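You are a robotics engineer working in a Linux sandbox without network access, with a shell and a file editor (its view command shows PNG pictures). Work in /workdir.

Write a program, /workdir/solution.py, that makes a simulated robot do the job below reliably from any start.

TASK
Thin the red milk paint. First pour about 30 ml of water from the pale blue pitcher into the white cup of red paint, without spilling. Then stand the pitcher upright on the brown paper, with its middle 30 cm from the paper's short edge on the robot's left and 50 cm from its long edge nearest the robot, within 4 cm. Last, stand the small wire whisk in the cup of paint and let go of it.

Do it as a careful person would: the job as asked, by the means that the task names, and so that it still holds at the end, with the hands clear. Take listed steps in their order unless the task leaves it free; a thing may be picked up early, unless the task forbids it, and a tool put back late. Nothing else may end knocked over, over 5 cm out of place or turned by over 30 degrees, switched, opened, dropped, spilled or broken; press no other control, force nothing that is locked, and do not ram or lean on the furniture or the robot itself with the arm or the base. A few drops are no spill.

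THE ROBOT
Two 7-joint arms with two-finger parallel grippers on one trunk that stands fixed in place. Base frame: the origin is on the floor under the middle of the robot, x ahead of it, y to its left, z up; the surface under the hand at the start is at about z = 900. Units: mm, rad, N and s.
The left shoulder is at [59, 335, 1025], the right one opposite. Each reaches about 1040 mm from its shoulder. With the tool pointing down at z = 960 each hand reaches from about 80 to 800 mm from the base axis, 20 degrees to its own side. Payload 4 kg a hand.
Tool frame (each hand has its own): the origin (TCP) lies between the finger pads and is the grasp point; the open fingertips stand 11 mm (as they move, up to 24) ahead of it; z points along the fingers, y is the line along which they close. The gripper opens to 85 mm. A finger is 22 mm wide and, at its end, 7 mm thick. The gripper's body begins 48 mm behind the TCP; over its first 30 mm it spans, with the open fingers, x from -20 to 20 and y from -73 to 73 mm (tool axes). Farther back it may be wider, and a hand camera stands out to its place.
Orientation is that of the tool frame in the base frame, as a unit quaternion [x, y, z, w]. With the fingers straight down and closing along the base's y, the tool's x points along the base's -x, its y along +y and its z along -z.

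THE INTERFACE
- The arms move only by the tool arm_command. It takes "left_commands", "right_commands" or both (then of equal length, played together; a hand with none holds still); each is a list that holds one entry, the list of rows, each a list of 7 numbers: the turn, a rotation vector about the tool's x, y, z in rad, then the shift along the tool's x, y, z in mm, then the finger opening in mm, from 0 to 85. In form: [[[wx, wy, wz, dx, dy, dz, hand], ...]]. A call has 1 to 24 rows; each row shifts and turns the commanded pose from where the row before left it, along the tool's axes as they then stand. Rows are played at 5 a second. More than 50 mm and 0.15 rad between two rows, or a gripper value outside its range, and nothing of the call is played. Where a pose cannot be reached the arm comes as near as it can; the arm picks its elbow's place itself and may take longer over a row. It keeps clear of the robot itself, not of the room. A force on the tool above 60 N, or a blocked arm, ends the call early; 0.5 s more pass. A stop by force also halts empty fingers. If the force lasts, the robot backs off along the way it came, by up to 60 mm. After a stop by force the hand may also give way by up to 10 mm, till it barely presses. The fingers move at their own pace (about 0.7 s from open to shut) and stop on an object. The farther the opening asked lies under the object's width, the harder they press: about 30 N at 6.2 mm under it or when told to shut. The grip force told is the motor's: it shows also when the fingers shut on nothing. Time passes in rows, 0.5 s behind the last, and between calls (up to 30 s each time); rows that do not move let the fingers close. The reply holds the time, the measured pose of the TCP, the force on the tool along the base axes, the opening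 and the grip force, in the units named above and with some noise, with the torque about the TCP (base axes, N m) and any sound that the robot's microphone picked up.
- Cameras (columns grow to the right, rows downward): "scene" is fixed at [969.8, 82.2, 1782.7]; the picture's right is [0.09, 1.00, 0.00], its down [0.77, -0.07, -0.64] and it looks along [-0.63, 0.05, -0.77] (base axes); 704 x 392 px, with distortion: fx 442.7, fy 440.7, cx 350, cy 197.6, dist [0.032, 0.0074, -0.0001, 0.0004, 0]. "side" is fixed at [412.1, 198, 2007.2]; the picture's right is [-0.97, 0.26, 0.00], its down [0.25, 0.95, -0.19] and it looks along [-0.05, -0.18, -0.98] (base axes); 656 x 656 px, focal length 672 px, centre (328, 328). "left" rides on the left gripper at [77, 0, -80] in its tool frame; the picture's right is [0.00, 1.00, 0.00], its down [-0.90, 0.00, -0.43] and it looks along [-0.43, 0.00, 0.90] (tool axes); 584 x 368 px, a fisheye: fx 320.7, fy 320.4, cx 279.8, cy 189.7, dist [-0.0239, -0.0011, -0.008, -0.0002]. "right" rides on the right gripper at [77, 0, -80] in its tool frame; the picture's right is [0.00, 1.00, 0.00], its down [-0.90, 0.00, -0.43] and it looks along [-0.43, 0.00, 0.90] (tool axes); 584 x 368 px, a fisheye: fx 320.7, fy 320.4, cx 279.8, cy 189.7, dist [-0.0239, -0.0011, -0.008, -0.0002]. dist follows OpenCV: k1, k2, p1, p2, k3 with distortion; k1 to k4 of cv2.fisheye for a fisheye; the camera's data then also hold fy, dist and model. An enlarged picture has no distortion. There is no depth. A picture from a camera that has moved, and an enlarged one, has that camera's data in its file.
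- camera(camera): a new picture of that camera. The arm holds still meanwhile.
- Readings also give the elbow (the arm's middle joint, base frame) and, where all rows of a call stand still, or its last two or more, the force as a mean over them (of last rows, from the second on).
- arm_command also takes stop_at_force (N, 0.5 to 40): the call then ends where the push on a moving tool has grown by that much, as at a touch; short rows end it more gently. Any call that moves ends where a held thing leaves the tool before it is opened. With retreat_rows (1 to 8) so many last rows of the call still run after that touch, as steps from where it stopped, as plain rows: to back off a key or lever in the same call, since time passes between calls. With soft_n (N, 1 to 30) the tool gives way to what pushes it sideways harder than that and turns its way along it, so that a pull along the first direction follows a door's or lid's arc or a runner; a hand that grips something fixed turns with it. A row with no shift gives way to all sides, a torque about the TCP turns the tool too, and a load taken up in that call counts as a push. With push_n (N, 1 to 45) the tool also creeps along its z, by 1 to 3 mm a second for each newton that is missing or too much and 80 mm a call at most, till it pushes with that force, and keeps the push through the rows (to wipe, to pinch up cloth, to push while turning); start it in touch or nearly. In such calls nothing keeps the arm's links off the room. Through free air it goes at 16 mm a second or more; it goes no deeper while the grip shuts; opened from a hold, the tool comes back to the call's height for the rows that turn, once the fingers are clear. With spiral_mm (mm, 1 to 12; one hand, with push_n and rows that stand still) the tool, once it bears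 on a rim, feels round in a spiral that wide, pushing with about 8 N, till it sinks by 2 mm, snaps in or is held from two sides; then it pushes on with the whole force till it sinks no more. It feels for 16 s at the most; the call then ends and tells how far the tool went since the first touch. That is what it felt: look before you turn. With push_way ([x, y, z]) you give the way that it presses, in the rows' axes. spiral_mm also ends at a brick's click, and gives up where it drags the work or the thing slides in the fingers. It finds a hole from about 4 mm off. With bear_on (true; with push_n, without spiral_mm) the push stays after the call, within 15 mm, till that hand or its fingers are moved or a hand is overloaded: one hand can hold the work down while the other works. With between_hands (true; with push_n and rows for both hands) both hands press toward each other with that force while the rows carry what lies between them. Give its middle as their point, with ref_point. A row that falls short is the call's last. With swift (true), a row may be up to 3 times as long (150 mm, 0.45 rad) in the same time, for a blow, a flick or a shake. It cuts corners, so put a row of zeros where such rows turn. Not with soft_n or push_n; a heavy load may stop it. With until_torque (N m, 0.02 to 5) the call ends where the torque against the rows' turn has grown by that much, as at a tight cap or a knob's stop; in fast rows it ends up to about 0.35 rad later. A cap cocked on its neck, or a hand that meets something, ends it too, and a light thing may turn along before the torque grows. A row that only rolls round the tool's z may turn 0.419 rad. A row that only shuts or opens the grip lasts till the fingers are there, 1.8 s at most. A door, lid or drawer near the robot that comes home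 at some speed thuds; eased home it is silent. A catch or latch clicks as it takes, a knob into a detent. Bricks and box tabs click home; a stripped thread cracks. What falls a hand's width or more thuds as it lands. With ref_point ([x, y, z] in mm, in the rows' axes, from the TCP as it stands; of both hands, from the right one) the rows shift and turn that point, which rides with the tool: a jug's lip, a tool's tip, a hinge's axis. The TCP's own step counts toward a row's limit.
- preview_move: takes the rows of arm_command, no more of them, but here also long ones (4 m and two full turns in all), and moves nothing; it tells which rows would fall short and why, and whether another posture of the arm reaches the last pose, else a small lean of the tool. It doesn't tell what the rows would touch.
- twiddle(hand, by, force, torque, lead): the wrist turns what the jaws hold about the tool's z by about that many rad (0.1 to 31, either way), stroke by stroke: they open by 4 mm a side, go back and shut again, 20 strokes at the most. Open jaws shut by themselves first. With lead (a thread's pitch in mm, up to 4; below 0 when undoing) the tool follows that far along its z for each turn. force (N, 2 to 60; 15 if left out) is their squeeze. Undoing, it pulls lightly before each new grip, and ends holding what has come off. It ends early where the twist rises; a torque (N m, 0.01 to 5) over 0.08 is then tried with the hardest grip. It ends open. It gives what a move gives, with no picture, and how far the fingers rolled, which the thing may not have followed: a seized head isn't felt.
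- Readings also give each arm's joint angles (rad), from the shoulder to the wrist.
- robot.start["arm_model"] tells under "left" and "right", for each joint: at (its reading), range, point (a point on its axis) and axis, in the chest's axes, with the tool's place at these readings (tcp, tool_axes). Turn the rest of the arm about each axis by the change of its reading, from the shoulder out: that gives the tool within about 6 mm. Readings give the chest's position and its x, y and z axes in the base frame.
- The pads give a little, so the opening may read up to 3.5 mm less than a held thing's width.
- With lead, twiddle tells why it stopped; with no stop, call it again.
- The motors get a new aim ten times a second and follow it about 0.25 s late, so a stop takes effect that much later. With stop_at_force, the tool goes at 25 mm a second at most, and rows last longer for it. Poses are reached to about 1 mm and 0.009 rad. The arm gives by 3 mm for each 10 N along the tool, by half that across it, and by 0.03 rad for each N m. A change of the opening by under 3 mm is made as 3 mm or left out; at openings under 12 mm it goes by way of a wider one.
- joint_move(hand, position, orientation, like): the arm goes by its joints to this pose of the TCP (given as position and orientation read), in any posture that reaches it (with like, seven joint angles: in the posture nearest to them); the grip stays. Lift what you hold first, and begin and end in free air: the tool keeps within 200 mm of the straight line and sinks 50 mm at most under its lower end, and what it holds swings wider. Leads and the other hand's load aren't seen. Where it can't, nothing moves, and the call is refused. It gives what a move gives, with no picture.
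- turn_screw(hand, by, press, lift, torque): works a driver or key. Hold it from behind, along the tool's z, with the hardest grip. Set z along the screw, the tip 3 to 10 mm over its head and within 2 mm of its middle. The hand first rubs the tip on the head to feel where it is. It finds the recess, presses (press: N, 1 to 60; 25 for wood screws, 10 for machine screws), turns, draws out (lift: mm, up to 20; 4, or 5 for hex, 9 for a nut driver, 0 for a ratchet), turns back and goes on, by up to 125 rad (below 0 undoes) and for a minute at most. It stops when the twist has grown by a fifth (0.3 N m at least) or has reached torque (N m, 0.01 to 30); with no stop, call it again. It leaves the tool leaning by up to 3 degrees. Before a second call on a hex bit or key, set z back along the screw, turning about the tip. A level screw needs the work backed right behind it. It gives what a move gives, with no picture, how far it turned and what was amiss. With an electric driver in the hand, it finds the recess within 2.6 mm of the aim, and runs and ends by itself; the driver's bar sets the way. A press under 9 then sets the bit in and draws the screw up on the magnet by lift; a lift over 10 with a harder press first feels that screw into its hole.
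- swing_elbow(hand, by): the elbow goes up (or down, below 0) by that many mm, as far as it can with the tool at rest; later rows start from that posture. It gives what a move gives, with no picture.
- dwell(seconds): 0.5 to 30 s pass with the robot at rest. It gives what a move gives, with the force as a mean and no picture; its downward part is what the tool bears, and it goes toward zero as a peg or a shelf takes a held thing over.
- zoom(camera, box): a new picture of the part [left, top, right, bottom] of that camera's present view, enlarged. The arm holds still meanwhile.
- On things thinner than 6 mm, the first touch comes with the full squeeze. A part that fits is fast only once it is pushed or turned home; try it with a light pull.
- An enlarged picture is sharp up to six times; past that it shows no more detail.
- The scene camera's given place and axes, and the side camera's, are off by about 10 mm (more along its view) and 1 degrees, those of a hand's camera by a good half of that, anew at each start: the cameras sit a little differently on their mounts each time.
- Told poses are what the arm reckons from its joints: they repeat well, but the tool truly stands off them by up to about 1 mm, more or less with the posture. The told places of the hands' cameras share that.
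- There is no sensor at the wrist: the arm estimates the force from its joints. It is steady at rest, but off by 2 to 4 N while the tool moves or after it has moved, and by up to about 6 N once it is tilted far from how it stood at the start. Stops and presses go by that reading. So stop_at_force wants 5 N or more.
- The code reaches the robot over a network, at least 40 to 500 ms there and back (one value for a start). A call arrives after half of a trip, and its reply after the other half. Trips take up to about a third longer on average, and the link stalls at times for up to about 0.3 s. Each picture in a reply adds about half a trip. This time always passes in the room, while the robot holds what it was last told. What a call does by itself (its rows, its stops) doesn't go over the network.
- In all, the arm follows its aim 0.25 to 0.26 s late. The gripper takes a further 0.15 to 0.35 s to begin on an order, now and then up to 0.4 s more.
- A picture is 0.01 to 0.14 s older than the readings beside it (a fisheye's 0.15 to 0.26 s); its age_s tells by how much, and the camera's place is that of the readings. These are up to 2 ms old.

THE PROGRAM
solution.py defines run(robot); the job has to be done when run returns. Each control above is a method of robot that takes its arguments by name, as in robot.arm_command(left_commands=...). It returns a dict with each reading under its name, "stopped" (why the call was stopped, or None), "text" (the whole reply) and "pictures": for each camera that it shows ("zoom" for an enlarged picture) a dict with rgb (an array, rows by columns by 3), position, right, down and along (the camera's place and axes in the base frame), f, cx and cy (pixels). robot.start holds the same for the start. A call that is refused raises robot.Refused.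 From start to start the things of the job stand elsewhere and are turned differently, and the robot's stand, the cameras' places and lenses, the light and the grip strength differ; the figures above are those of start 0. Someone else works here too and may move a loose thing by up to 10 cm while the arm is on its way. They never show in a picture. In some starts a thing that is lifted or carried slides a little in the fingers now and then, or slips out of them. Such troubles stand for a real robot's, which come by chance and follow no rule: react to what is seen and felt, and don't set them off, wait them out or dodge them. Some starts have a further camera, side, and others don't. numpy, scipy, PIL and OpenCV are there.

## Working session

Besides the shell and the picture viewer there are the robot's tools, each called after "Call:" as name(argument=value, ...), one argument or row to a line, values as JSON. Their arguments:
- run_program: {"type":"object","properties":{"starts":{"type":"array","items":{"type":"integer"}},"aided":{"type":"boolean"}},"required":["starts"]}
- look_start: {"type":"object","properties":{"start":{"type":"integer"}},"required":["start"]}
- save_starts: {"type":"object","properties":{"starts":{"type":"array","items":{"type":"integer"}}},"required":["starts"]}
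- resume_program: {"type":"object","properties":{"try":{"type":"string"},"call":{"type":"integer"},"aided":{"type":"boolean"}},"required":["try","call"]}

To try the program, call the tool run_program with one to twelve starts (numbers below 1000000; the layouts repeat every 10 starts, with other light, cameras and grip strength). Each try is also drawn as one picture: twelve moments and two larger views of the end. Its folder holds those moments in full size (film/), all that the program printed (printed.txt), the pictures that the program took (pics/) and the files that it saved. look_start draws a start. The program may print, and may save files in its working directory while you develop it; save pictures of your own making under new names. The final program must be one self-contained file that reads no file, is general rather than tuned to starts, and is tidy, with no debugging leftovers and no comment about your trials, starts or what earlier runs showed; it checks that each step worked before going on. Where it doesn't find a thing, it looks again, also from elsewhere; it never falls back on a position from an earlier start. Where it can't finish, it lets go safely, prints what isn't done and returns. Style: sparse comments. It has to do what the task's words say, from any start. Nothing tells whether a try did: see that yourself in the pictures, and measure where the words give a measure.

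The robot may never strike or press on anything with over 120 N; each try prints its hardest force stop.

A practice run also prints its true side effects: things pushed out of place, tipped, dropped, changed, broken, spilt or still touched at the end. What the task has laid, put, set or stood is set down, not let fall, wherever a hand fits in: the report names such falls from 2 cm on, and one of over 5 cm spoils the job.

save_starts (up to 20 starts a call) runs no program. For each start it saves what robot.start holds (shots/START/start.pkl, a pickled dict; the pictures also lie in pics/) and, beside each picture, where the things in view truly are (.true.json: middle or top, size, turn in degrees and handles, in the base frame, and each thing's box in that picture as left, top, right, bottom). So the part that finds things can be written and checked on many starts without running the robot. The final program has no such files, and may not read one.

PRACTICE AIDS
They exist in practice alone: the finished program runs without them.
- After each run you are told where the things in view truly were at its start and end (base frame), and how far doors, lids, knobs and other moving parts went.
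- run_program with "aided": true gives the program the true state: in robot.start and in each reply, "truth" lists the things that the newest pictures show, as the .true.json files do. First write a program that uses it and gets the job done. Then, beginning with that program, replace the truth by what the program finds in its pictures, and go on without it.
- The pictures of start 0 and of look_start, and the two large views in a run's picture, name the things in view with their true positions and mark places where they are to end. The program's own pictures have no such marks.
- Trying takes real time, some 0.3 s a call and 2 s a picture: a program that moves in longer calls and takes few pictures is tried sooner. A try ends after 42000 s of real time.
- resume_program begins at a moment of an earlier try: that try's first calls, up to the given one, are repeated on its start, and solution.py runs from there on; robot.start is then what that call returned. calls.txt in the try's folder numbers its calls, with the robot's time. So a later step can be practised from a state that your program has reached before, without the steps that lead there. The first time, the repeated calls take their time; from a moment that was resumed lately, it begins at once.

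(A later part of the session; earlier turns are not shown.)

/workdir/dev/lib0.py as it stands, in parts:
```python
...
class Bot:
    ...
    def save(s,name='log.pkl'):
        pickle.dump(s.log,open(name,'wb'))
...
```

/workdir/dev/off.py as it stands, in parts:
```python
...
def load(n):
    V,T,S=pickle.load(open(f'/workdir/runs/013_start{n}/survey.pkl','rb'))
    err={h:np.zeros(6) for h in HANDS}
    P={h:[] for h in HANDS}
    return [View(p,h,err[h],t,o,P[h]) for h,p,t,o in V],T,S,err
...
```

```bash
cd /workdir; awk 'NR>125{printf "%s:%s%s ", $1,$2, substr($4,1,1)}' runs/053_start528/calls.txt; echo; python3 - <<'E'
from PIL import Image, ImageDraw
import glob,os,json
d='runs/053_start528/pics/'
z=max(int(os.path.basename(f)[:3]) for f in glob.glob(d+'*_zoom.png')); z0=min(int(os.path.basename(f)[:3]) for f in glob.glob(d+'*_zoom.png'))
al=sorted(glob.glob(d+'*_left.png'))
names=[f for f in al if int(os.path.basename(f)[:3])<z0][-4:]+[f for f in al if int(os.path.basename(f)[:3])>z][:8]
W=Image.new('RGB',(438*4,276*3))
for i,n in enumerate(names):
    im=Image.open(n).convert('RGB').resize((438,276)); ImageDraw.Draw(im).text((5,5),os.path.basename(n),fill='yellow')
    W.paste(im,(438*(i%4),276*(i//4))); j=json.load(open(n[:-3]+'json')); print(os.path.basename(n),j['position'],j['along'])
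W.save('dev/m1.png')
E
```

```text
126:236.5z 127:237.4a 128:237.5z 129:238.3a 130:238.5z 131:239.3a 132:239.4z 133:240.3a 134:240.4z 135:241.3a 136:241.4z 137:242.3a 138:242.4z 139:243.8a 140:243.9z 141:244.9a 142:245.1z 143:245.9a 144:246.0z 145:246.9a 146:247.0z 147:247.9a 148:248.0z 149:248.9a 150:249.0z 151:250.1a 152:250.2z 153:251.1a 154:251.2z 155:252.1a 156:252.2z 157:254.1a 158:257.2d 159:257.3z 160:257.5z 161:257.7z 162:261.1a 163:265.0a 164:265.1c 165:268.0a 166:269.6d 167:272.0a 168:274.2a 169:275.6a 170:280.2d 171:282.0a 172:285.3j 173:285.4c 174:287.4j 175:287.5c 176:289.1j 177:289.3c 178:291.1a 179:297.3j 180:297.4c 181:299.5j 182:299.6c 183:304.0j 184:304.1c 185:306.9j 186:307.1c 187:310.1j 188:311.9j 189:313.7a 190:317.1a 191:321.3j 
119_left.png [612.1, 306.1, 1129.9] [0.2049, -0.2649, -0.9422]
122_left.png [477.2, 73.1, 1166.7] [-0.1651, -0.325, -0.9311]
125_left.png [325.9, -76.2, 1206.5] [-0.6588, -0.3032, -0.6885]
127_left.png [213.7, -228.2, 1167.7] [-0.8166, 0.0726, -0.5726]
189_left.png [362.2, -122.8, 1202.9] [-0.6383, 0.006, -0.7697]
199_left.png [208.0, -78.5, 1299.2] [0.3363, 0.0567, -0.94]
202_left.png [323.7, -14.8, 1299.2] [0.071, -0.0971, -0.9927]
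204_left.png [415.1, 78.7, 1299.0] [-0.1494, -0.3106, -0.9388]
207_left.png [419.7, 450.4, 1309.7] [0.1339, -0.3969, -0.9081]
209_left.png [400.3, 230.3, 1359.8] [0.2478, 0.0007, -0.9688]
212_left.png [400.1, 71.0, 1299.5] [0.175, 0.4182, -0.8914]
214_left.png [299.6, 401.0, 1349.5] [0.3167, -0.0033, -0.9485]
```

View /workdir/dev/m1.png

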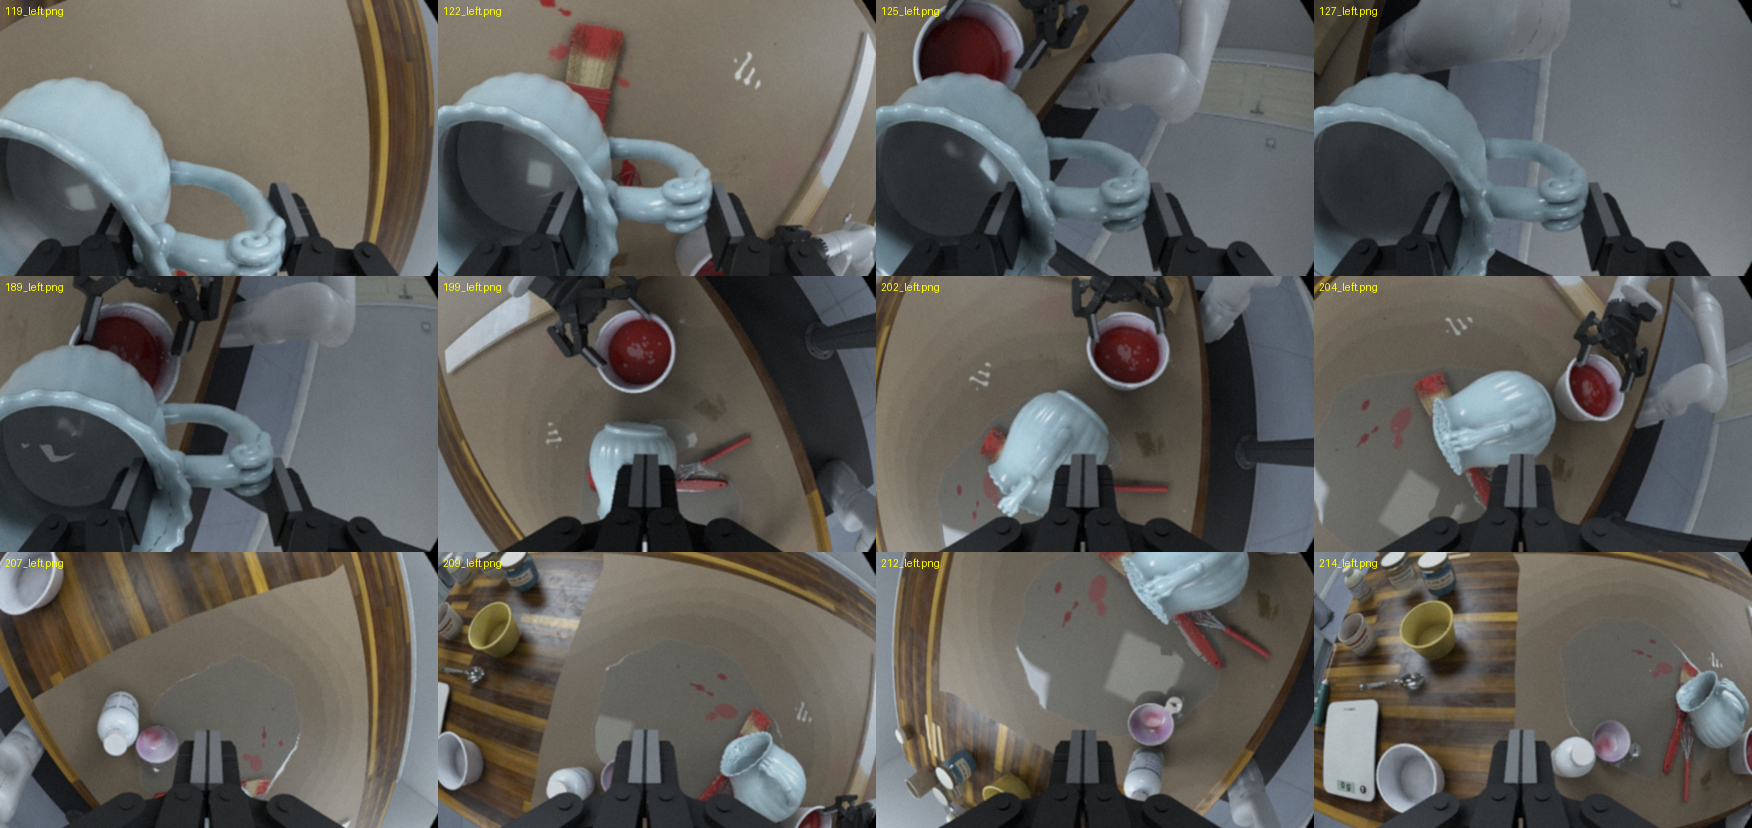

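View /workdir/runs/053_start528/film.png

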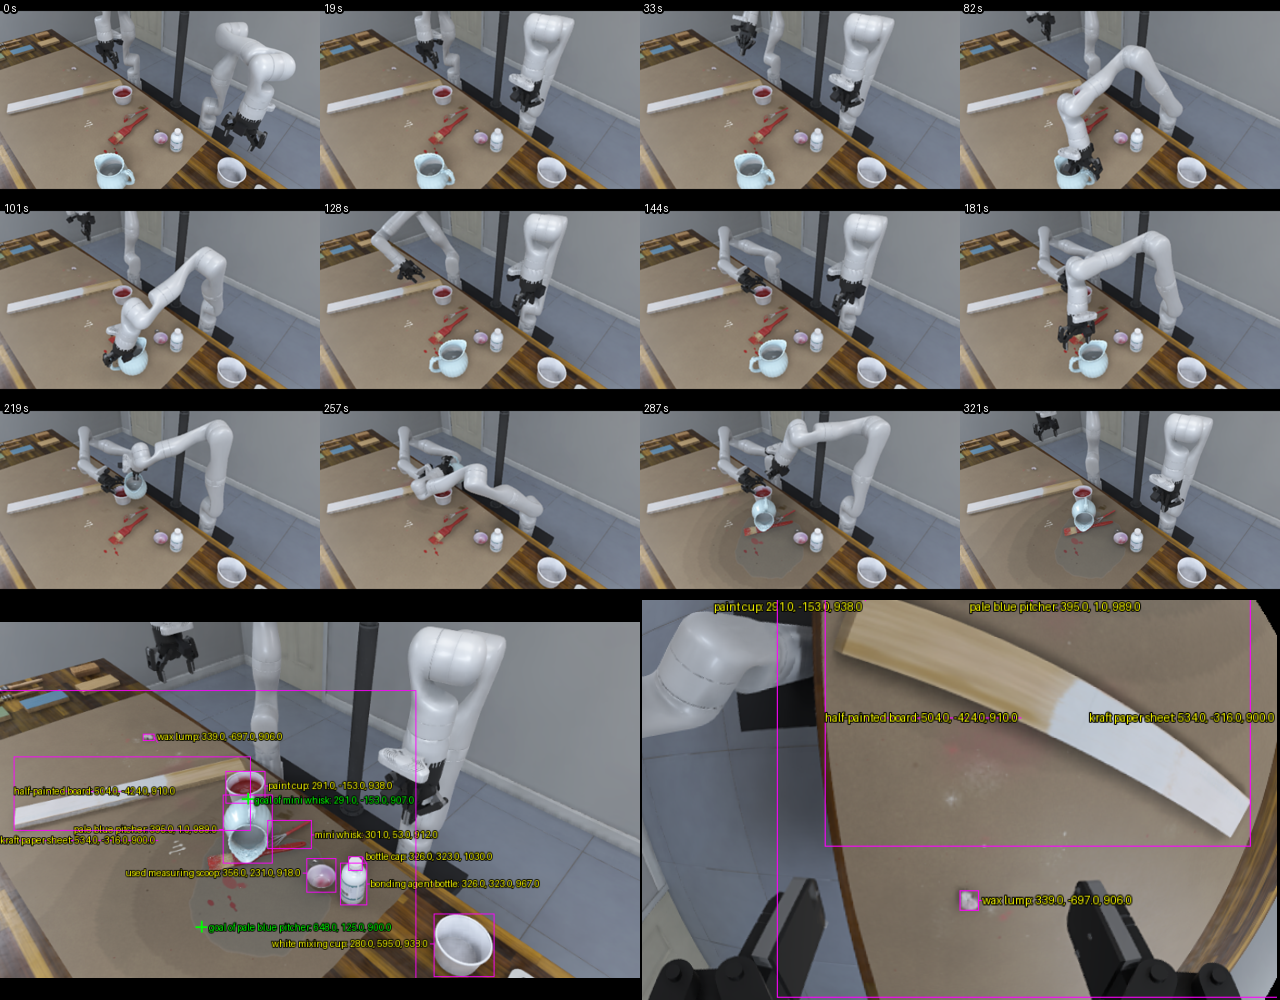

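```bash
cd /workdir && md5sum solution.py && wc -l solution.py src/*.py && ls runs | tail -30
```

```text
290c56f9f91726e26df622c2ee4fae05  solution.py
  1709 solution.py
   324 src/a_base.py
    92 src/b_view.py
    69 src/c1_calib.py
   157 src/c2_colour.py
   160 src/c3_find.py
   282 src/d_plan.py
   625 src/e_job.py
  3418 total
049_start182
049_start183
049_start184
049_start185
049_start186
049_start187
049_start188
049_start189
050_start190
050_start191
050_start192
050_start193
050_start194
050_start195
050_start196
050_start197
050_start198
050_start199
051_start193
052_start193
053_start520
053_start521
053_start522
053_start523
053_start524
053_start525
053_start526
053_start527
053_start528
053_start529
```

```bash
cd /workdir && cat src/e_job.py
```

```text
# ---------------------------------------------------------------- the job

# Where the hand cameras go to see the table: hand, camera place, point looked at, roll in degrees.
STATIONS = [("right", (400, -40, 1300), (380, -170), 110), ("right", (300, -200, 1350), (280, -170), 130),
            ("right", (370, -200, 1360), (420, -160), 180), ("right", (400, -400, 1310), (400, -200), -110),
            ("right", (430, -620, 1250), (450, -380), -110),
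            ("left", (420, 450, 1310), (480, 270), 110), ("left", (400, 230, 1360), (520, 230), 180),
            ("left", (400, 70, 1300), (480, 260), -110), ("left", (300, 400, 1350), (450, 400), 180)]
ASIDE = np.array([-90, 150, 0])
LEANS = rad(np.stack(combinations([0, -10, 10, -22, 22], [0, -10, 10, -22, 22], 0), -1))
PRESS_N = 20.0
RELIEF = 20.0  # how far the pressing hand rises to be free of the cup
ML_PER_MM = 7.1
ML_PER_RAD = 1100.0  # what the pitcher gives in the end for a tilt past the brink
ML_AHEAD = 14.0  # the tilt is set for this much more than is wanted, to keep the stream brisk
ML_LATE = 2.0  # what still runs out as the pitcher is tipped back
DRAIN_S = 3.5
# A still, a stirred and a churning surface: ml that it reads too low, its scatter, and the odds that it looks uneven.
SURFACES = np.array([[0, 1, 0.04], [4, 2, 0.1], [11, 5.5, 0.6]])


class Gauge:
    """Tells by the liquid's edge on the cup's far wall how much has come into the cup."""

    def __init__(self, body, hand, cup, bearing):
        self.body, self.hand, self.cup = body, hand, cup
        self.facing = bearing + np.pi + rad(np.arange(-45, 46, 9.0))
        wall = place_of(cup) + 48 * heading(self.facing)
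        self.box = body.look(hand).box_round(np.r_[wall + 22 * UP, wall + 64 * UP], 15)
        view = body.zoom(hand, self.box)
        rough = np.median(paint_levels(view, cup, self.facing, np.full(len(wall), 22.0), 40))
        self.base = paint_levels(view, cup, self.facing, np.full(len(wall), rough - 5), 10)
        if abs(np.median(self.base) - rough) > 2 or np.median(np.abs(np.diff(self.base))) > 1.2:
            raise Again("the paint's level is not to be seen")

    def read(self):
        """Millilitres added, and whether the surface is uneven."""
        levels = paint_levels(self.body.zoom(self.hand, self.box), self.cup, self.facing, self.base - 4, 15)
        added = (levels - self.base) * ML_PER_MM
        return np.median(added), np.median(np.abs(added - np.median(added))) > 2.5


class Stream:
    """Reckons what has left the pitcher for many guesses at its brink and pace, and weighs them by the gauge."""

    def __init__(self):
        self.brink, self.pace, self.churns = combinations(rad(np.arange(52, 88, 0.05)), np.linspace(-0.4, 0.4, 5), [0, 1])
        self.misfit = 0.5 * ((self.brink - rad(66)) / rad(6)) ** 2 + 0.5 * (self.pace / 0.2) ** 2 + 1.2 * self.churns
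        self.out = np.zeros(len(self.brink))
        self.since = self.tilt = 0.0
        self.pauses = 0

    def after(self, seconds):
        due = np.maximum(ML_PER_RAD * (self.tilt - self.brink) - self.out, 0)
        return self.out + due * (1 - np.exp(-seconds * np.exp(self.pace) / DRAIN_S))

    def tilted(self, now, tilt):
        self.out, self.since, self.tilt = self.after(now - self.since), now, tilt

    def weigh(self, seconds, reading, uneven):
        unseen, scatter, odds = SURFACES[(self.tilt > self.brink - rad(0.6)) * (1 + self.churns)].T
        off = (self.after(seconds) - unseen - reading) / scatter
        self.misfit += np.log(scatter * (1 + off ** 2) / (odds if uneven else 1 - odds))

    def settle(self, amount):
        either_way = self.misfit.reshape(-1, 2).min(1).repeat(2)
        self.misfit = 0.3 * either_way + 1.2 * self.churns + 0.5 * ((self.out - amount) / 2) ** 2
        self.out[:] = amount
        self.pauses += 1

    def likely(self, values, share=0.5):
        order = np.argsort(values)
        weights = np.cumsum(np.exp(self.misfit.min() - self.misfit[order]))
        return values[order[np.searchsorted(weights, share * weights[-1])]]


class Job:
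    def __init__(self, robot):
        self.body = Body(robot)
        self.fixed = Room(180.0)
        self.at, self.stand = {}, None
        self.worker, self.holder = HANDS
        self.held = self.taken = self.grip = self.width = self.tilt = self.hold = self.unloaded = None
        self.poured, self.misses = 0.0, collections.Counter()

    # ------------------------------------------------------------ getting about

    def room(self, hand, *left_out):
        """What this hand has to keep off; without a hand, neither arm is in it."""
        room = self.fixed.beside(self.body.frame, np.full(len(self.body.frame), 48))
        if hand:
            room = room.beside(self.body.balls(other(hand)), BALL_RADII)
        for name in self.at.keys() - {self.held, *left_out}:
            room = room.including(name, self.at[name])
        return room

    def travel(self, hand, ways):
        """Goes by the joints to the entry posture of the best way that can be got to; gives that way, or None."""
        body, arm, room = self.body, self.body.arms[hand], self.room(hand)
        t = np.linspace(0, 1, 10)[:, None, None]
        ways = Ways(ways, cost=ways.cost + 0.04 * norm(ways.entry - body.joints(hand))).best(8)
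        for k, goal in enumerate(ways.entry):
            start = body.joints(hand)
            vias = (start + goal) / 2 + arm.rng.normal(size=(80, 7)) * np.linspace(0, 0.7, 80)[:, None]
            vias = np.clip(vias, arm.low + 0.1, arm.high - 0.1)
            balls = arm.balls(np.r_[start + t * (vias - start), vias + t * (goal - vias)].reshape(-1, 7))
            gaps = np.minimum(arm.own_gap(balls), room.gap(balls[:, 3:], BALL_RADII[3:]) - 10).reshape(20, -1)
            need = np.minimum(30, np.minimum(gaps[0, 0] + 6 * np.arange(20), gaps[-1, 0] + 6 * np.arange(20)[::-1]) - 3)
            clear = np.flatnonzero((gaps >= need[:, None]).all(0))
            if len(clear):
                via = vias[clear[0]]
                if clear[0] == 0 and body.jump(hand, goal) or all(
                        body.jump(hand, q) for q in ((start + via) / 2, via, (via + goal) / 2, goal)):
                    return ways(k)
        return None

    def visit(self, hand, poses):
        arm = self.body.arms[hand]
        q, _ = arm.postures(poses, self.body.joints(hand), max(8, 72 // len(poses)))
        return self.travel(hand, Ways(entry=q, ease=ease_of(arm, q, self.room(hand), 85), cost=np.zeros(len(q)))) is not None

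    def rest(self, hand):
        place = [300, 1.25 * self.body.arms[hand].shoulder[1], TABLE + 340]
        return self.visit(hand, pose(place, about("z", rad(np.arange(0, 360, 45.0))) @ about("y", np.pi)))

    def move(self, hand, waypoints, step, **options):
        """A move that is stopped is taken back to the last waypoint passed."""
        passed = np.concatenate([self.body.tool(hand)[None], np.reshape(waypoints, (-1, 4, 4))])
        stopped = self.body.follow(hand, waypoints, step, **options)
        self.check_grip()
        if stopped:
            distances = norm(place_of(passed) - place_of(self.body.tool(hand)))
            self.body.follow(hand, passed[max(distances.argmin() - 1, 0)], 8, turn=0.04)
            raise Again(f"the {hand} arm stopped: {stopped}")

    def withdraw(self, hand, by, rise=40.0):
        """Back along the fingers, then up; where the arm would fall short, the hand leans as it goes."""
        body, arm = self.body, self.body.arms[hand]
        back = place_of(body.tool(hand) @ pose([0, 0, -by]))
        for goal in [back, back + rise * UP][:1 + (rise > 0)]:
            for spare in (0.05, 0.15, 0.3):
                ends = pose(goal, axes_of(body.tool(hand)) @ rotation(LEANS))
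                q, reached = arm.solve(ends, np.tile(body.joints(hand), (len(ends), 1)), 8)
                lack = np.maximum(spare - np.minimum(arm.slack(q), q[:, 3] - 0.2), 0)
                stopped = body.follow(hand, ends[(reached - lack - 0.1 * norm(LEANS)).argmax()], 11, turn=0.07)
                if stopped != OUT_OF_REACH:
                    break

    # ------------------------------------------------------------ looking

    def look_from(self, hand, eye, target, rolls):
        poses = camera_poses(np.array(eye, float), np.r_[target[:2], TABLE], rad(rolls))
        return [self.body.look(hand)] if self.visit(hand, poses) else []

    def look_over_table(self, hands, shift=(0, 0, 0)):
        views = []
        for hand in hands:
            self.body.set_fingers(hand, 0)
            for _, eye, target, roll in (station for station in STATIONS if station[0] == hand):
                views += self.look_from(hand, np.add(eye, shift), target, roll + np.array([-12, 0, 12]))
            self.rest(hand)
        return views

    def survey(self):
        views = []
        for shift in ((0, 0, 0), (70, 40, -20), (-50, -50, 30)):
            views += self.look_over_table(HANDS, shift)
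            calibrate(views, self.body.mount_error)
            found = {name: find(views) for name, find in FIND.items()}
            self.at, self.stand = {name: T for name, T in found.items() if T is not None}, find_stand(views)
            if len(self.at) == len(found) and self.stand is not None:
                break
        missing = [name for name in ("pitcher", "cup") if name not in self.at] + ["paper"] * (self.stand is None)
        if missing:
            raise Trouble("did not find the " + ", the ".join(missing))
        self.fixed = Room(height_map(views, self.at))
        if place_of(self.at["pitcher"])[1] < place_of(self.at["cup"])[1]:
            self.holder, self.worker = HANDS

    def search(self, hand, name, near):
        """Looks for a thing round a place, and then over the whole table."""
        shoulder = self.body.arms[hand].shoulder * [1, 1, 0]
        out = (near - shoulder) * [1, 1, 0]
        eyes = shoulder + min(norm(out), 440) * heading(np.arctan2(out[1], out[0]) + np.array([-0.3, 0, 0.3])) + (TABLE + 400) * UP
        self.body.set_fingers(hand, 0)
        views = [view for eye in eyes for view in self.look_from(hand, eye, near, np.arange(0, 360, 30.0))]
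        T = FIND[name](views) if views else None
        if T is None:
            T = FIND[name](self.look_over_table([h for h in HANDS if self.hold is None or h != self.holder]))
        if T is None:
            raise Trouble(f"did not find the {name}")
        self.at[name] = T

    def confirm(self, hand, name):
        """A last look before a touch; small errors are taken up, and a thing that has been moved is sought anew."""
        before = self.at[name]
        T = REFIND[name]([self.body.look(hand)], before)
        if T is None or norm(place_of(T) - place_of(before)) > 12:
            self.withdraw(hand, 40)
            self.body.shift(hand, 50 * UP, 20)
            self.search(hand, name, place_of(before))
            raise Again(f"the {name} was not where it had been seen")
        self.at[name] = T

    # ------------------------------------------------------------ holding the cup

    def rated_holds(self, jug):
        """Ways to hold the cup, rated by the room they leave for pouring from this pitcher and for the whisk."""
        body, cup, arm, holder = self.body, self.at["cup"], self.body.arms[self.worker], self.body.arms[self.holder]
        near = body.joints(self.worker)
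        if self.hold is None:
            ways = holds(holder, body.joints(self.holder), cup, self.room(None, "cup", "pitcher").including("pitcher", jug))
        else:
            ways = Ways(q=body.joints(self.holder)[None], bearing=self.hold.bearing[None], ease=np.ones(1), cost=np.zeros(1))
        room = self.room(None, "pitcher")
        options = pours(arm, grasps(arm, near, "pitcher", jug, room), jug, cup, self.room(None, "pitcher", "cup"))
        options = options.best(200, np.c_[options.index, wrap(options.yaw) * 8, options.postures[:, -1, [2, 4]] > 0])
        ways = leaving_room(ways, holder, arm, "pitcher", options)
        return self.rated_for_whisk(ways).best(8)

    def rated_for_whisk(self, ways):
        if "whisk" not in self.at:
            return ways
        arm, room = self.body.arms[self.worker], self.room(None, "pitcher", "whisk")
        options = dips(arm, grasps(arm, self.body.joints(self.worker), "whisk", self.at["whisk"], room), self.at["whisk"], self.at["cup"], room)
        options = options.best(150, np.c_[options.index, options.handle * 8, options.roll * 2])
        return leaving_room(ways, self.body.arms[self.holder], arm, "whisk", options)

    def hold_cup(self, ways):
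        """The light cup is held down by its rim while things go into it."""
        body, hand = self.body, self.holder
        if body.opening(hand) < 80:
            body.set_fingers(hand, 85)
        way = self.travel(hand, ways)
        if way is None:
            raise Again("found no way to the cup")
        self.move(hand, [way.ready], 25)
        self.confirm(hand, "cup")
        self.move(hand, [shifted(pressing(self.at["cup"], way.bearing, way.pitch), 24 * UP)], 15)
        self.confirm(hand, "cup")
        self.hold = way
        self.move(hand, [shifted(pressing(self.at["cup"], way.bearing, way.pitch), 5 * UP)], 6)
        body.wait(0.5)
        self.unloaded = body.force(hand)[2]
        self.press()

    def press(self):
        for _ in range(22):
            if self.body.force(self.holder)[2] - self.unloaded > PRESS_N - 2:
                return self.body.bear_down(self.holder, PRESS_N + self.unloaded)
            self.body.shift(self.holder, -1.5 * UP, 2)
        self.free_cup()
        self.search(self.holder, "cup", place_of(self.at["cup"]))
        raise Again("did not feel the cup")

    def keep_pressing(self):
        if self.body.force(self.holder)[2] - self.unloaded < PRESS_N - 6:
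            self.press()

    def free_cup(self, risen=False):
        if self.hold is not None:
            bearing, self.hold = self.hold.bearing, None
            if not risen:
                self.body.shift(self.holder, RELIEF * UP, 4)
            tool = self.body.tool(self.holder)
            self.body.follow(self.holder, [shifted(tool, 8 * UP + 45 * heading(bearing)), shifted(tool, 90 * UP + 70 * heading(bearing))], 10)

    # ------------------------------------------------------------ taking and carrying

    def grasps_of(self, name):
        hand = self.worker
        if self.held == name:
            return Ways(index=np.zeros(1), q=self.body.joints(hand)[None], grip=self.grip[None], ease=np.ones(1), cost=np.zeros(1))
        return grasps(self.body.arms[hand], self.body.joints(hand), name, self.at[name], self.room(hand, name), self.misses[name])

    def pose_of(self, name):
        return self.body.tool(self.worker) @ inv(self.grip) if self.held == name else self.at[name]

    def planned(self, name, plan, relay=True):
        """Takes the thing, if it is not yet in the hand, in a way that suits the plan; gives the best way on from there."""
< truncated lines 283-311 >
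...ne:
            if name == "pitcher":
                self.slide_jug()
            raise Again(f"found no way to the {name}")
        body.set_fingers(hand, sizes.open)
        if self.close_in(name, way.grip):
            body.set_fingers(hand, sizes.held + 12)
            body.set_fingers(hand, 0)
            self.held = name
            self.grip = self.taken = inv(self.at[name]) @ body.tool(hand)
            self.width = body.opening(hand)
            self.move(hand, [shifted(body.tool(hand), 22 * UP)], 5)
        if self.held is None:
            self.misses[name] += 1
            self.lost(name, place_of(self.at[name]))
        if name == "pitcher":
            self.level_jug()

    def check_grip(self):
        if self.held and abs(self.body.opening(self.worker) - GRIPS[self.held].held) > 0.15 * GRIPS[self.held].held + 3:
            self.lost(self.held, place_of(self.pose_of(self.held)))

    def lost(self, name, near):
        """Lets what the hand has missed or lost come to rest, and looks for it."""
        self.held = None
        self.at[name] = pose(np.r_[near[:2], place_of(self.at[name])[2]], axes_of(self.at[name]))
        self.body.wait(1)
        self.body.set_fingers(self.worker, GRIPS[name].open)
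        self.withdraw(self.worker, 80)
        self.body.wait(4)
        self.search(self.worker, name, near)
        raise Again(f"the {name} is not in the hand")

    def see_grip(self):
        """Finds how the pitcher hangs in the fingers: most likely as it was taken, else as it was last, or swung."""
        view, tool = self.body.look(self.worker), self.body.tool(self.worker)
        guesses = [(self.taken, 0.4, 0.0)] + [(self.grip @ pose(R=about("y", swing)), 1.0, 0.06 + 0.4 * abs(swing))
                                              for swing in rad([0, -10, 10, -20, 20])]
        best = 0.68
        for grip, looseness, doubt in guesses:
            shape = [carry(inv(grip), part) for part in JUG]
            T, share = fit_shape([view], "blue", shape, tool, looseness * np.array([5, 2, 6, 0.06, 0.15, 0.06]))
            if share - doubt > best:
                best, self.grip = share - doubt, grip @ inv(T) @ tool

    def mind_grip(self, strictly=True):
        """A pitcher that has slid in the fingers is set down, to be taken anew; unless strictly, only if it can be at once."""
        slide = inv(self.taken) @ self.grip
        slid = norm(place_of(slide)) > 10 or norm(rotvec(axes_of(slide))) > rad(11) or self.width - self.body.opening(self.worker) > 2.5
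        if slid and (strictly or self.place_below() is not None):
            self.put_back(soon=True)
            raise Again("the pitcher slid in the fingers")

    def place_below(self):
        """Where the pitcher in the hand can be stood at once and taken again, or None."""
        T, now = self.at["pitcher"], self.pose_of("pitcher")
        if norm(place_of(now) - place_of(T)) < 50 and norm(turn_between(now, T)) < 0.5:
            return T
        below = np.r_[carry(now, JUG_CENTRE[None])[0, :2], TABLE]
        T = pose(self.spare_spot(below, np.inf), about("z", angles_of(now)[0]))
        route = Ways(path=blend(now, T, 5)[None], ease=np.ones(1), cost=np.zeros(1))
        ways = carried(self.body.arms[self.worker], self.grasps_of("pitcher"), route, self.room(self.worker), "pitcher", 80)
        return T if norm(place_of(T) - below) < 50 and len(ways.ease) else None

    def level_jug(self):
        self.see_grip()
        self.mind_grip()
        self.move(self.worker, [shifted(self.at["pitcher"], CARRY_HEIGHT * UP) @ self.grip], 6, turn=0.04)

    def carry_jug(self, route, strictly):
        """In stages, with a look at the grip after each."""
        for to_go, stage in zip((2, 1, 0), np.array_split(route, 3)):
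            self.move(self.worker, stage @ self.grip, 22, turn=0.08, ease=True)
            self.see_grip()
            if strictly or to_go:
                self.mind_grip(strictly)

    def set_down(self, T):
        """Lowers what is held till the table takes it, and lets go."""
        body, hand, name = self.body, self.worker, self.held
        self.move(hand, [shifted(T, 8 * UP) @ self.grip], 12, turn=0.08)
        body.follow(hand, [shifted(T, -14 * UP) @ self.grip], 2, stop_at_force=8)
        self.held, self.at[name] = None, T
        body.set_fingers(hand, GRIPS[name].held + 10)
        body.set_fingers(hand, GRIPS[name].open)

    def leave_jug(self, T):
        self.set_down(T)
        self.back_off_jug()

    def back_off_jug(self):
        self.withdraw(self.worker, 70, 0)
        self.confirm(self.worker, "pitcher")
        self.withdraw(self.worker, 10)

    def put_jug(self, way):
        self.carry_jug(way.path[1:-1], strictly=False)
        self.leave_jug(way.path[-1])

    def placing_at(self, spot):
        return lambda ways, jug: placings(self.body.arms[self.worker], ways, jug, spot, self.room(self.worker, "pitcher"))

    def spare_spot(self, near, within=570):
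        """A free place on the paper for the pitcher, not too far from the shoulder."""
        spots = self.stand + np.stack(combinations(np.arange(-380, 121, 20.0), np.arange(-500, 221, 20.0), 0), -1)
        free = self.room(self.worker, "pitcher").gap(spots[:, None] + 110 * UP, np.zeros(1)) > 108
        reach = norm((spots - self.body.arms[self.worker].shoulder)[:, :2])
        return spots[(norm(spots - near) + 1e3 * ~free + 3 * np.maximum(reach - within, 0)).argmin()]

    def put_back(self, soon=False):
        if self.held is None:
            return
        T, now = self.at[self.held], self.pose_of(self.held)
        if self.held == "pitcher":
            below = self.place_below()
            if below is T or soon and below is not None:
                return self.leave_jug(below)
            near, aside = self.spare_spot(place_of(now)), self.spare_spot(self.stand + ASIDE)
            for spot in [near] * soon + [aside, place_of(T), near]:
                ways = self.placing_at(spot)(self.grasps_of("pitcher"), now).best(1)
                if len(ways.ease):
                    return self.put_jug(ways(0))
        self.move(self.worker, [shifted(self.body.tool(self.worker), 70 * UP), shifted(T, 90 * UP) @ self.grip], 15, turn=0.06)
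        self.set_down(T)
        self.withdraw(self.worker, 80)

    def slide_jug(self):
        """A pitcher that cannot be lifted where it stands is drawn nearer by its handle."""
        body, hand, seen = self.body, self.worker, self.at["pitcher"]
        way = self.travel(hand, slides(body.arms[hand], body.joints(hand), seen, self.room(hand, "pitcher")))
        if way is None:
            return
        body.set_fingers(hand, 50)
        if self.close_in("pitcher", way.grip):
            body.set_fingers(hand, 26)
            body.set_fingers(hand, 0)
            if body.opening(hand) > 8:
                path = self.at["pitcher"] @ inv(seen) @ way.path
                body.follow(hand, path @ way.grip, 6, turn=0.04, ease=True)
                self.at["pitcher"] = path[norm(place_of(path @ way.grip) - place_of(body.tool(hand))).argmin()]
            body.set_fingers(hand, 50)
        self.back_off_jug()

    def turn_jug(self, merit):
        """Stands the pitcher another way round, if that makes for a much better pour."""
        plan = self.placing_at(self.spare_spot(self.stand + ASIDE))
        ways = plan(self.grasps_of("pitcher"), self.at["pitcher"])
        if max(ways.top, merit) < -1:
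            self.slide_jug()
            raise Again("the pitcher was out of reach")
        ends = ways.best(7, wrap(angles_of(ways.path[:, -1])[0]) / rad(60))
        merits = [self.rated_holds(T).top + 0.3 * own for T, own in zip(ends.path[:, -1], ends.merit)]
        if max(merits, default=-9) > merit + 0.35:
            yaw = angles_of(ends.path[np.argmax(merits), -1])[0]

            def turned(ways, jug):
                ways = plan(ways, jug)
                return ways(np.abs(wrap(angles_of(ways.path[:, -1])[0] - yaw)) < rad(10))

            self.put_jug(self.planned("pitcher", turned))
            return True
        return False

    # ------------------------------------------------------------ the three steps

    def pour(self):
        body, arm = self.body, self.body.arms[self.worker]
        if self.held is None:
            ways = self.rated_holds(self.at["pitcher"])
            if ways.top < -0.05 and self.turn_jug(ways.top):
                ways = self.rated_holds(self.at["pitcher"])
            if self.hold is not None and ways.top < -1:
                self.free_cup()
                self.rest(self.holder)
                raise Again("the hand on the cup leaves no room to pour")
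            if self.hold is None:
                if body.tool(self.worker)[2, 3] < TABLE + 300:
                    self.rest(self.worker)
                self.hold_cup(ways)
        way = self.planned("pitcher", lambda ways, jug: pours(arm, ways, jug, self.at["cup"], self.room(self.worker, "pitcher", "cup")))
        self.carry_jug(way.path[1:1 - len(TILTS)], strictly=True)
        self.keep_pressing()
        self.meter(way.yaw)

    def tip(self, yaw, tilt, speed):
        path = pouring(self.at["cup"], yaw, np.linspace(self.tilt, tilt, 5)) @ self.grip
        self.tilt = tilt
        self.move(self.worker, path[1:], 15, turn=speed, start=path[0])

    def meter(self, yaw):
        """Lets water run, tips back and reads the level at rest, till enough is in."""
        self.tilt, before, start = FIRST_TILT, self.poured, DRY_TILT
        self.move(self.worker, [pouring(self.at["cup"], yaw, self.tilt) @ self.grip], 5, turn=0.02)
        gauge, stream = Gauge(self.body, self.holder, self.at["cup"], self.hold.bearing), Stream()
        try:
            while self.poured < POUR_ML - 6:
                self.tip(yaw, start, 0.03)
                self.trickle(yaw, gauge, stream, POUR_ML - before)
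                reached = self.tilt
                self.tip(yaw, reached - rad(10), 0.06)
                self.body.wait(2.5)
                stream.settle(np.median([gauge.read()[0] for _ in range(3)]))
                self.poured = before + stream.likely(stream.out)
                start = min(reached, stream.likely(stream.brink + stream.out / ML_PER_RAD, 0.1))
        except Again:
            self.poured = max(self.poured, before + stream.likely(stream.after(1)))
            raise
        finally:
            if self.held:
                self.tip(yaw, FIRST_TILT, 0.04)

    def trickle(self, yaw, gauge, stream, wanted):
        """Tilts on and reads the gauge by turns; returns when enough is on its way, or to let churning paint come to rest."""
        beat = 1.0
        while self.tilt < MOST_TILT + rad(10):
            now = self.body.now["time"]
            stream.tilted(now, angles_of(self.pose_of("pitcher"))[1])
            stream.weigh(beat / 2, *gauge.read())
            if stream.likely(stream.churns) and stream.pauses < 2 and stream.likely(stream.after(beat)) < wanted / 2:
                return stream.tilted(now + beat, 0.0)
            for delay in np.arange(0, 0.8 * beat, 0.1):
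                if stream.likely(stream.after(beat + delay)) > wanted - ML_LATE:
                    time.sleep(delay)
                    return stream.tilted(now + beat + delay, 0.0)
            aim = stream.likely(stream.brink, 0.3) + (wanted + ML_AHEAD) / ML_PER_RAD
            self.tip(yaw, self.tilt + np.clip(aim - stream.tilt, rad(0.03), rad(1.05)), 0.03)
            beat = self.body.now["time"] - now
        raise Trouble("the pitcher gives no more water")

    def stand_jug(self):
        inward = unit((self.body.arms[self.worker].shoulder - self.stand) * [1, 1, 0])
        aim = self.stand + 8 * inward

        def plan(ways, jug):
            first = self.placing_at(aim)(ways, jug)
            return first if first.top > 0.1 else self.placing_at(aim + 12 * inward)(ways, jug)

        def off():
            return self.held or norm(carry(self.at["pitcher"], JUG_MIDDLE[None])[0] - aim) > 22

        if off():
            self.put_jug(self.planned("pitcher", plan))
            self.search(self.worker, "pitcher", self.stand)
        if off():
            raise Again("the pitcher stands off its place")

    def stand_whisk(self):
        body, hand, arm = self.body, self.worker, self.body.arms[self.worker]
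        if "whisk" not in self.at:
            self.search(hand, "whisk", place_of(self.at["cup"]))

        def plan(ways, whisk):
            ways = dips(arm, ways, whisk, self.at["cup"], self.room(hand, "whisk"))
            return ways(handle_clears(ways.handle, self.hold.bearing))

        if self.held is None and (self.hold is None or plan(self.grasps_of("whisk"), self.at["whisk"]).top < -1):
            ways = self.rated_for_whisk(holds(body.arms[self.holder], body.joints(self.holder), self.at["cup"], self.room(None, "cup")))
            if not (ways.leaves > -1).any():
                self.search(hand, "whisk", place_of(self.at["whisk"]))
                raise Again("found no way to take the whisk")
            self.free_cup()
            self.rest(hand)
            self.hold_cup(ways(ways.leaves > -1))
        way = self.planned("whisk", plan)
        self.move(hand, way.path[:-2] @ self.grip, 22)
        self.keep_pressing()
        ran = body.let_go_at(hand, way.path[-2:] @ self.grip, GRIPS["whisk"].open, 40, RELIEF)
        if not body.asked[hand]:
            self.move(hand, way.path[-3] @ self.grip, 8)
            raise Again("the whisk did not go in")
        self.held = None
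        del self.at["whisk"]
        if not ran:
            self.withdraw(hand, 40, 0)
        self.free_cup(risen=ran)
        self.withdraw(hand, 30)
        body.set_fingers(hand, 70)
        _, share = fit_shape([body.look(hand)], "red", WHISK_HANDLE, way.path[-1], [8, 12, 8, 0, 0.15, 0.15])
        if share < 0.3:
            self.search(hand, "whisk", place_of(self.at["cup"]))
            raise Again("the whisk did not stay in the cup")

    def clear_off(self):
        self.put_back()
        self.rest(self.worker)
        self.free_cup()
        self.rest(self.holder)


def attempt(step, tries=8):
    for left in range(tries - 1, -1, -1):
        try:
            return step()
        except Again as why:
            if not left:
                raise
            print(f"Trying again: {why}.")


def run(robot):
    job = Job(robot)
    steps = {"find the things": job.survey, "pour the water": job.pour,
             "stand the pitcher on its place": job.stand_jug, "stand the whisk in the cup": job.stand_whisk}
    try:
        for name, step in list(steps.items()):
            attempt(step)
            del steps[name]
    except Exception as why:
        print(f"Stopped: {why}. Not done: {'; '.join(steps)}.")
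    try:
        attempt(job.clear_off, 2)
    except Exception as why:
        print(f"Could not clear the hands: {why}.")
    if not steps:
        print(f"Done, with about {job.poured:.0f} ml poured.")
```

```bash
cd /workdir && sed -n 278,315p src/e_job.py; cat dev/t79.py; cat dev/t78.py | head -60; ls runs/053_start528 runs/053_start528/pics | head -120
```

```text
    def pose_of(self, name):
        return self.body.tool(self.worker) @ inv(self.grip) if self.held == name else self.at[name]

    def planned(self, name, plan, relay=True):
        """Takes the thing, if it is not yet in the hand, in a way that suits the plan; gives the best way on from there."""
        if self.held != name:
            ways = plan(self.grasps_of(name), self.at[name])
            for _ in range(2):
                if ways.top < 0.4:
                    ways = max(ways, plan(self.grasps_of(name), self.at[name]), key=lambda ways: ways.top)
            aside = self.spare_spot(self.stand + ASIDE)
            if name == "pitcher" and relay and ways.top < -1 and norm(place_of(self.at[name]) - aside) > 60:
                self.put_jug(self.planned(name, self.placing_at(aside), False))
                raise Again("the pitcher had to be moved first")
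            self.take(name, ways.best(20, ways.entry * 3))
        ways = plan(self.grasps_of(name), self.pose_of(name))
        if ways.top < -1:
            self.put_back()
            raise Again(f"found no way on with the {name}")
        return ways.best(1)(0)

    def close_in(self, name, grip):
        """Brings the open fingers round a thing, looking on the way; tells whether they got there."""
        for back in (GRIPS[name].back, 50):
            self.move(self.worker, [self.at[name] @ grip @ pose([0, 0, -back])], 20)
            self.confirm(self.worker, name)
        goal = self.at[name] @ grip
        self.body.follow(self.worker, [goal], 5, stop_at_force=9)
        return norm(place_of(self.body.tool(self.worker)) - place_of(goal)) < 6

    def take(self, name, ways):
        body, hand, sizes = self.body, self.worker, GRIPS[name]
        way = self.travel(hand, ways)
        if way is None:
            if name == "pitcher":
                self.slide_jug()
            raise Again(f"found no way to the {name}")
        body.set_fingers(hand, sizes.open)
__name__='x'; exec(open('/workdir/dev/t78.py').read())
D='runs/050_start193'
V,err=survey_views(D); calibrate(V,err); find_stand(V)
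def lv(n,op):
    f=D+'/pics/'+n+'.json'; p=json.load(open(f)); h=n[4:]; p['rgb']=cv2.imread(f[:-4]+'png')[...,::-1]
    told=pose(p['position'],np.array([p[k] for k in ('right','down','along')]).T)
    return View(p,h,err[h],told@inv(CAMERA),op,[v for v in V if v.camera==h][0].paper_tints)
v=lv('170_left',85)
print(place_of(v.tool))
for name,mid in (('goal',(655,24)),('end',(598,-19))):
    R=about('z',rad(6)); T=pose(np.r_[mid,900]-R@JUG_MIDDLE,R)
    T2,s=fit_shape([v],'blue',JUG,T,[15,15,0,0,0,.2]); print(name,carry(T2,JUG_MIDDLE[None]).round(),np.degrees(angles_of(T2)[0]),s)
exec(open('/workdir/dev/off.py').read())
import json,os,re
def survey_views(D,n=9):
    fs=sorted(f for f in glob.glob(D+'/pics/*.json') if re.search(r'/\d+_(left|right)\.json',f) and '/000_' not in f)[:n]
    err={h:np.zeros(6) for h in HANDS}; P={h:[] for h in HANDS}; V=[]
    for f in fs:
        p=json.load(open(f)); h='left' if 'left' in os.path.basename(f) else 'right'
        p['rgb']=cv2.imread(f[:-4]+'png')[...,::-1]
        told=pose(p['position'],np.array([p[k] for k in ('right','down','along')]).T)
        V.append(View(p,h,err[h],told@inv(CAMERA),0.0,P[h]))
    return V,err
if __name__=='__main__':
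    V,err=survey_views('runs/050_start193')
    calibrate(V,err); print(err)
    found={n:f(V) for n,f in FIND.items()}; print({n:place_of(T).round() for n,T in found.items()})
    print(find_stand(V)); print(V[0].paper_tints,V[-1].paper_tints)
    mont([v.rgb for v in V],3,'m1.png')
    grid=table_grid(4.0)-[30,0,0]
    ims=[]
    for v in V:
        p,s=layer([v],'paper',grid); ims.append(np.dstack([p*255,p*255,np.maximum(p*255,~s*120)]))
    p,s=layer(V,'paper',grid); ims.append(p*255); ims.append(largest(p>.5)*255.)
    mont(ims,4,'m2.png',1.3)
runs/053_start528:
calls.txt
film
film.png
pics
printed.txt
solution.py

runs/053_start528/pics:
000_left.json
000_left.png
000_right.json
000_right.png
000_scene.json
000_scene.png
000_side.json
000_side.png
004_left.json
004_left.png
006_left.json
006_left.png
009_left.json
009_left.png
011_left.json
011_left.png
017_right.json
017_right.png
019_right.json
019_right.png
022_right.json
022_right.png
024_right.json
024_right.png
027_right.json
027_right.png
033_left.json
033_left.png
035_left.json
035_left.png
041_left.json
041_left.png
046_left.json
046_left.png
048_left.json
048_left.png
051_left.json
051_left.png
058_left.json
058_left.png
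070_right.json
070_right.png
073_right.json
073_right.png
089_left.json
089_left.png
091_left.json
091_left.png
097_left.json
097_left.png
104_left.json
104_left.png
111_left.json
111_left.png
113_left.json
113_left.png
119_left.json
119_left.png
122_left.json
122_left.png
125_left.json
125_left.png
127_left.json
127_left.png
129_right.json
129_right.png
130_zoom.json
130_zoom.png
132_zoom.json
132_zoom.png
134_zoom.json
134_zoom.png
136_zoom.json
136_zoom.png
139_zoom.json
139_zoom.png
141_zoom.json
141_zoom.png
143_zoom.json
143_zoom.png
145_zoom.json
145_zoom.png
147_zoom.json
147_zoom.png
149_zoom.json
149_zoom.png
151_zoom.json
151_zoom.png
153_zoom.json
153_zoom.png
155_zoom.json
155_zoom.png
157_zoom.json
157_zoom.png
159_zoom.json
159_zoom.png
161_zoom.json
161_zoom.png
164_zoom.json
164_zoom.png
166_zoom.json
166_zoom.png
168_zoom.json
168_zoom.png
170_zoom.json
170_zoom.png
172_zoom.json
172_zoom.png
174_zoom.json
174_zoom.png
176_zoom.json
```

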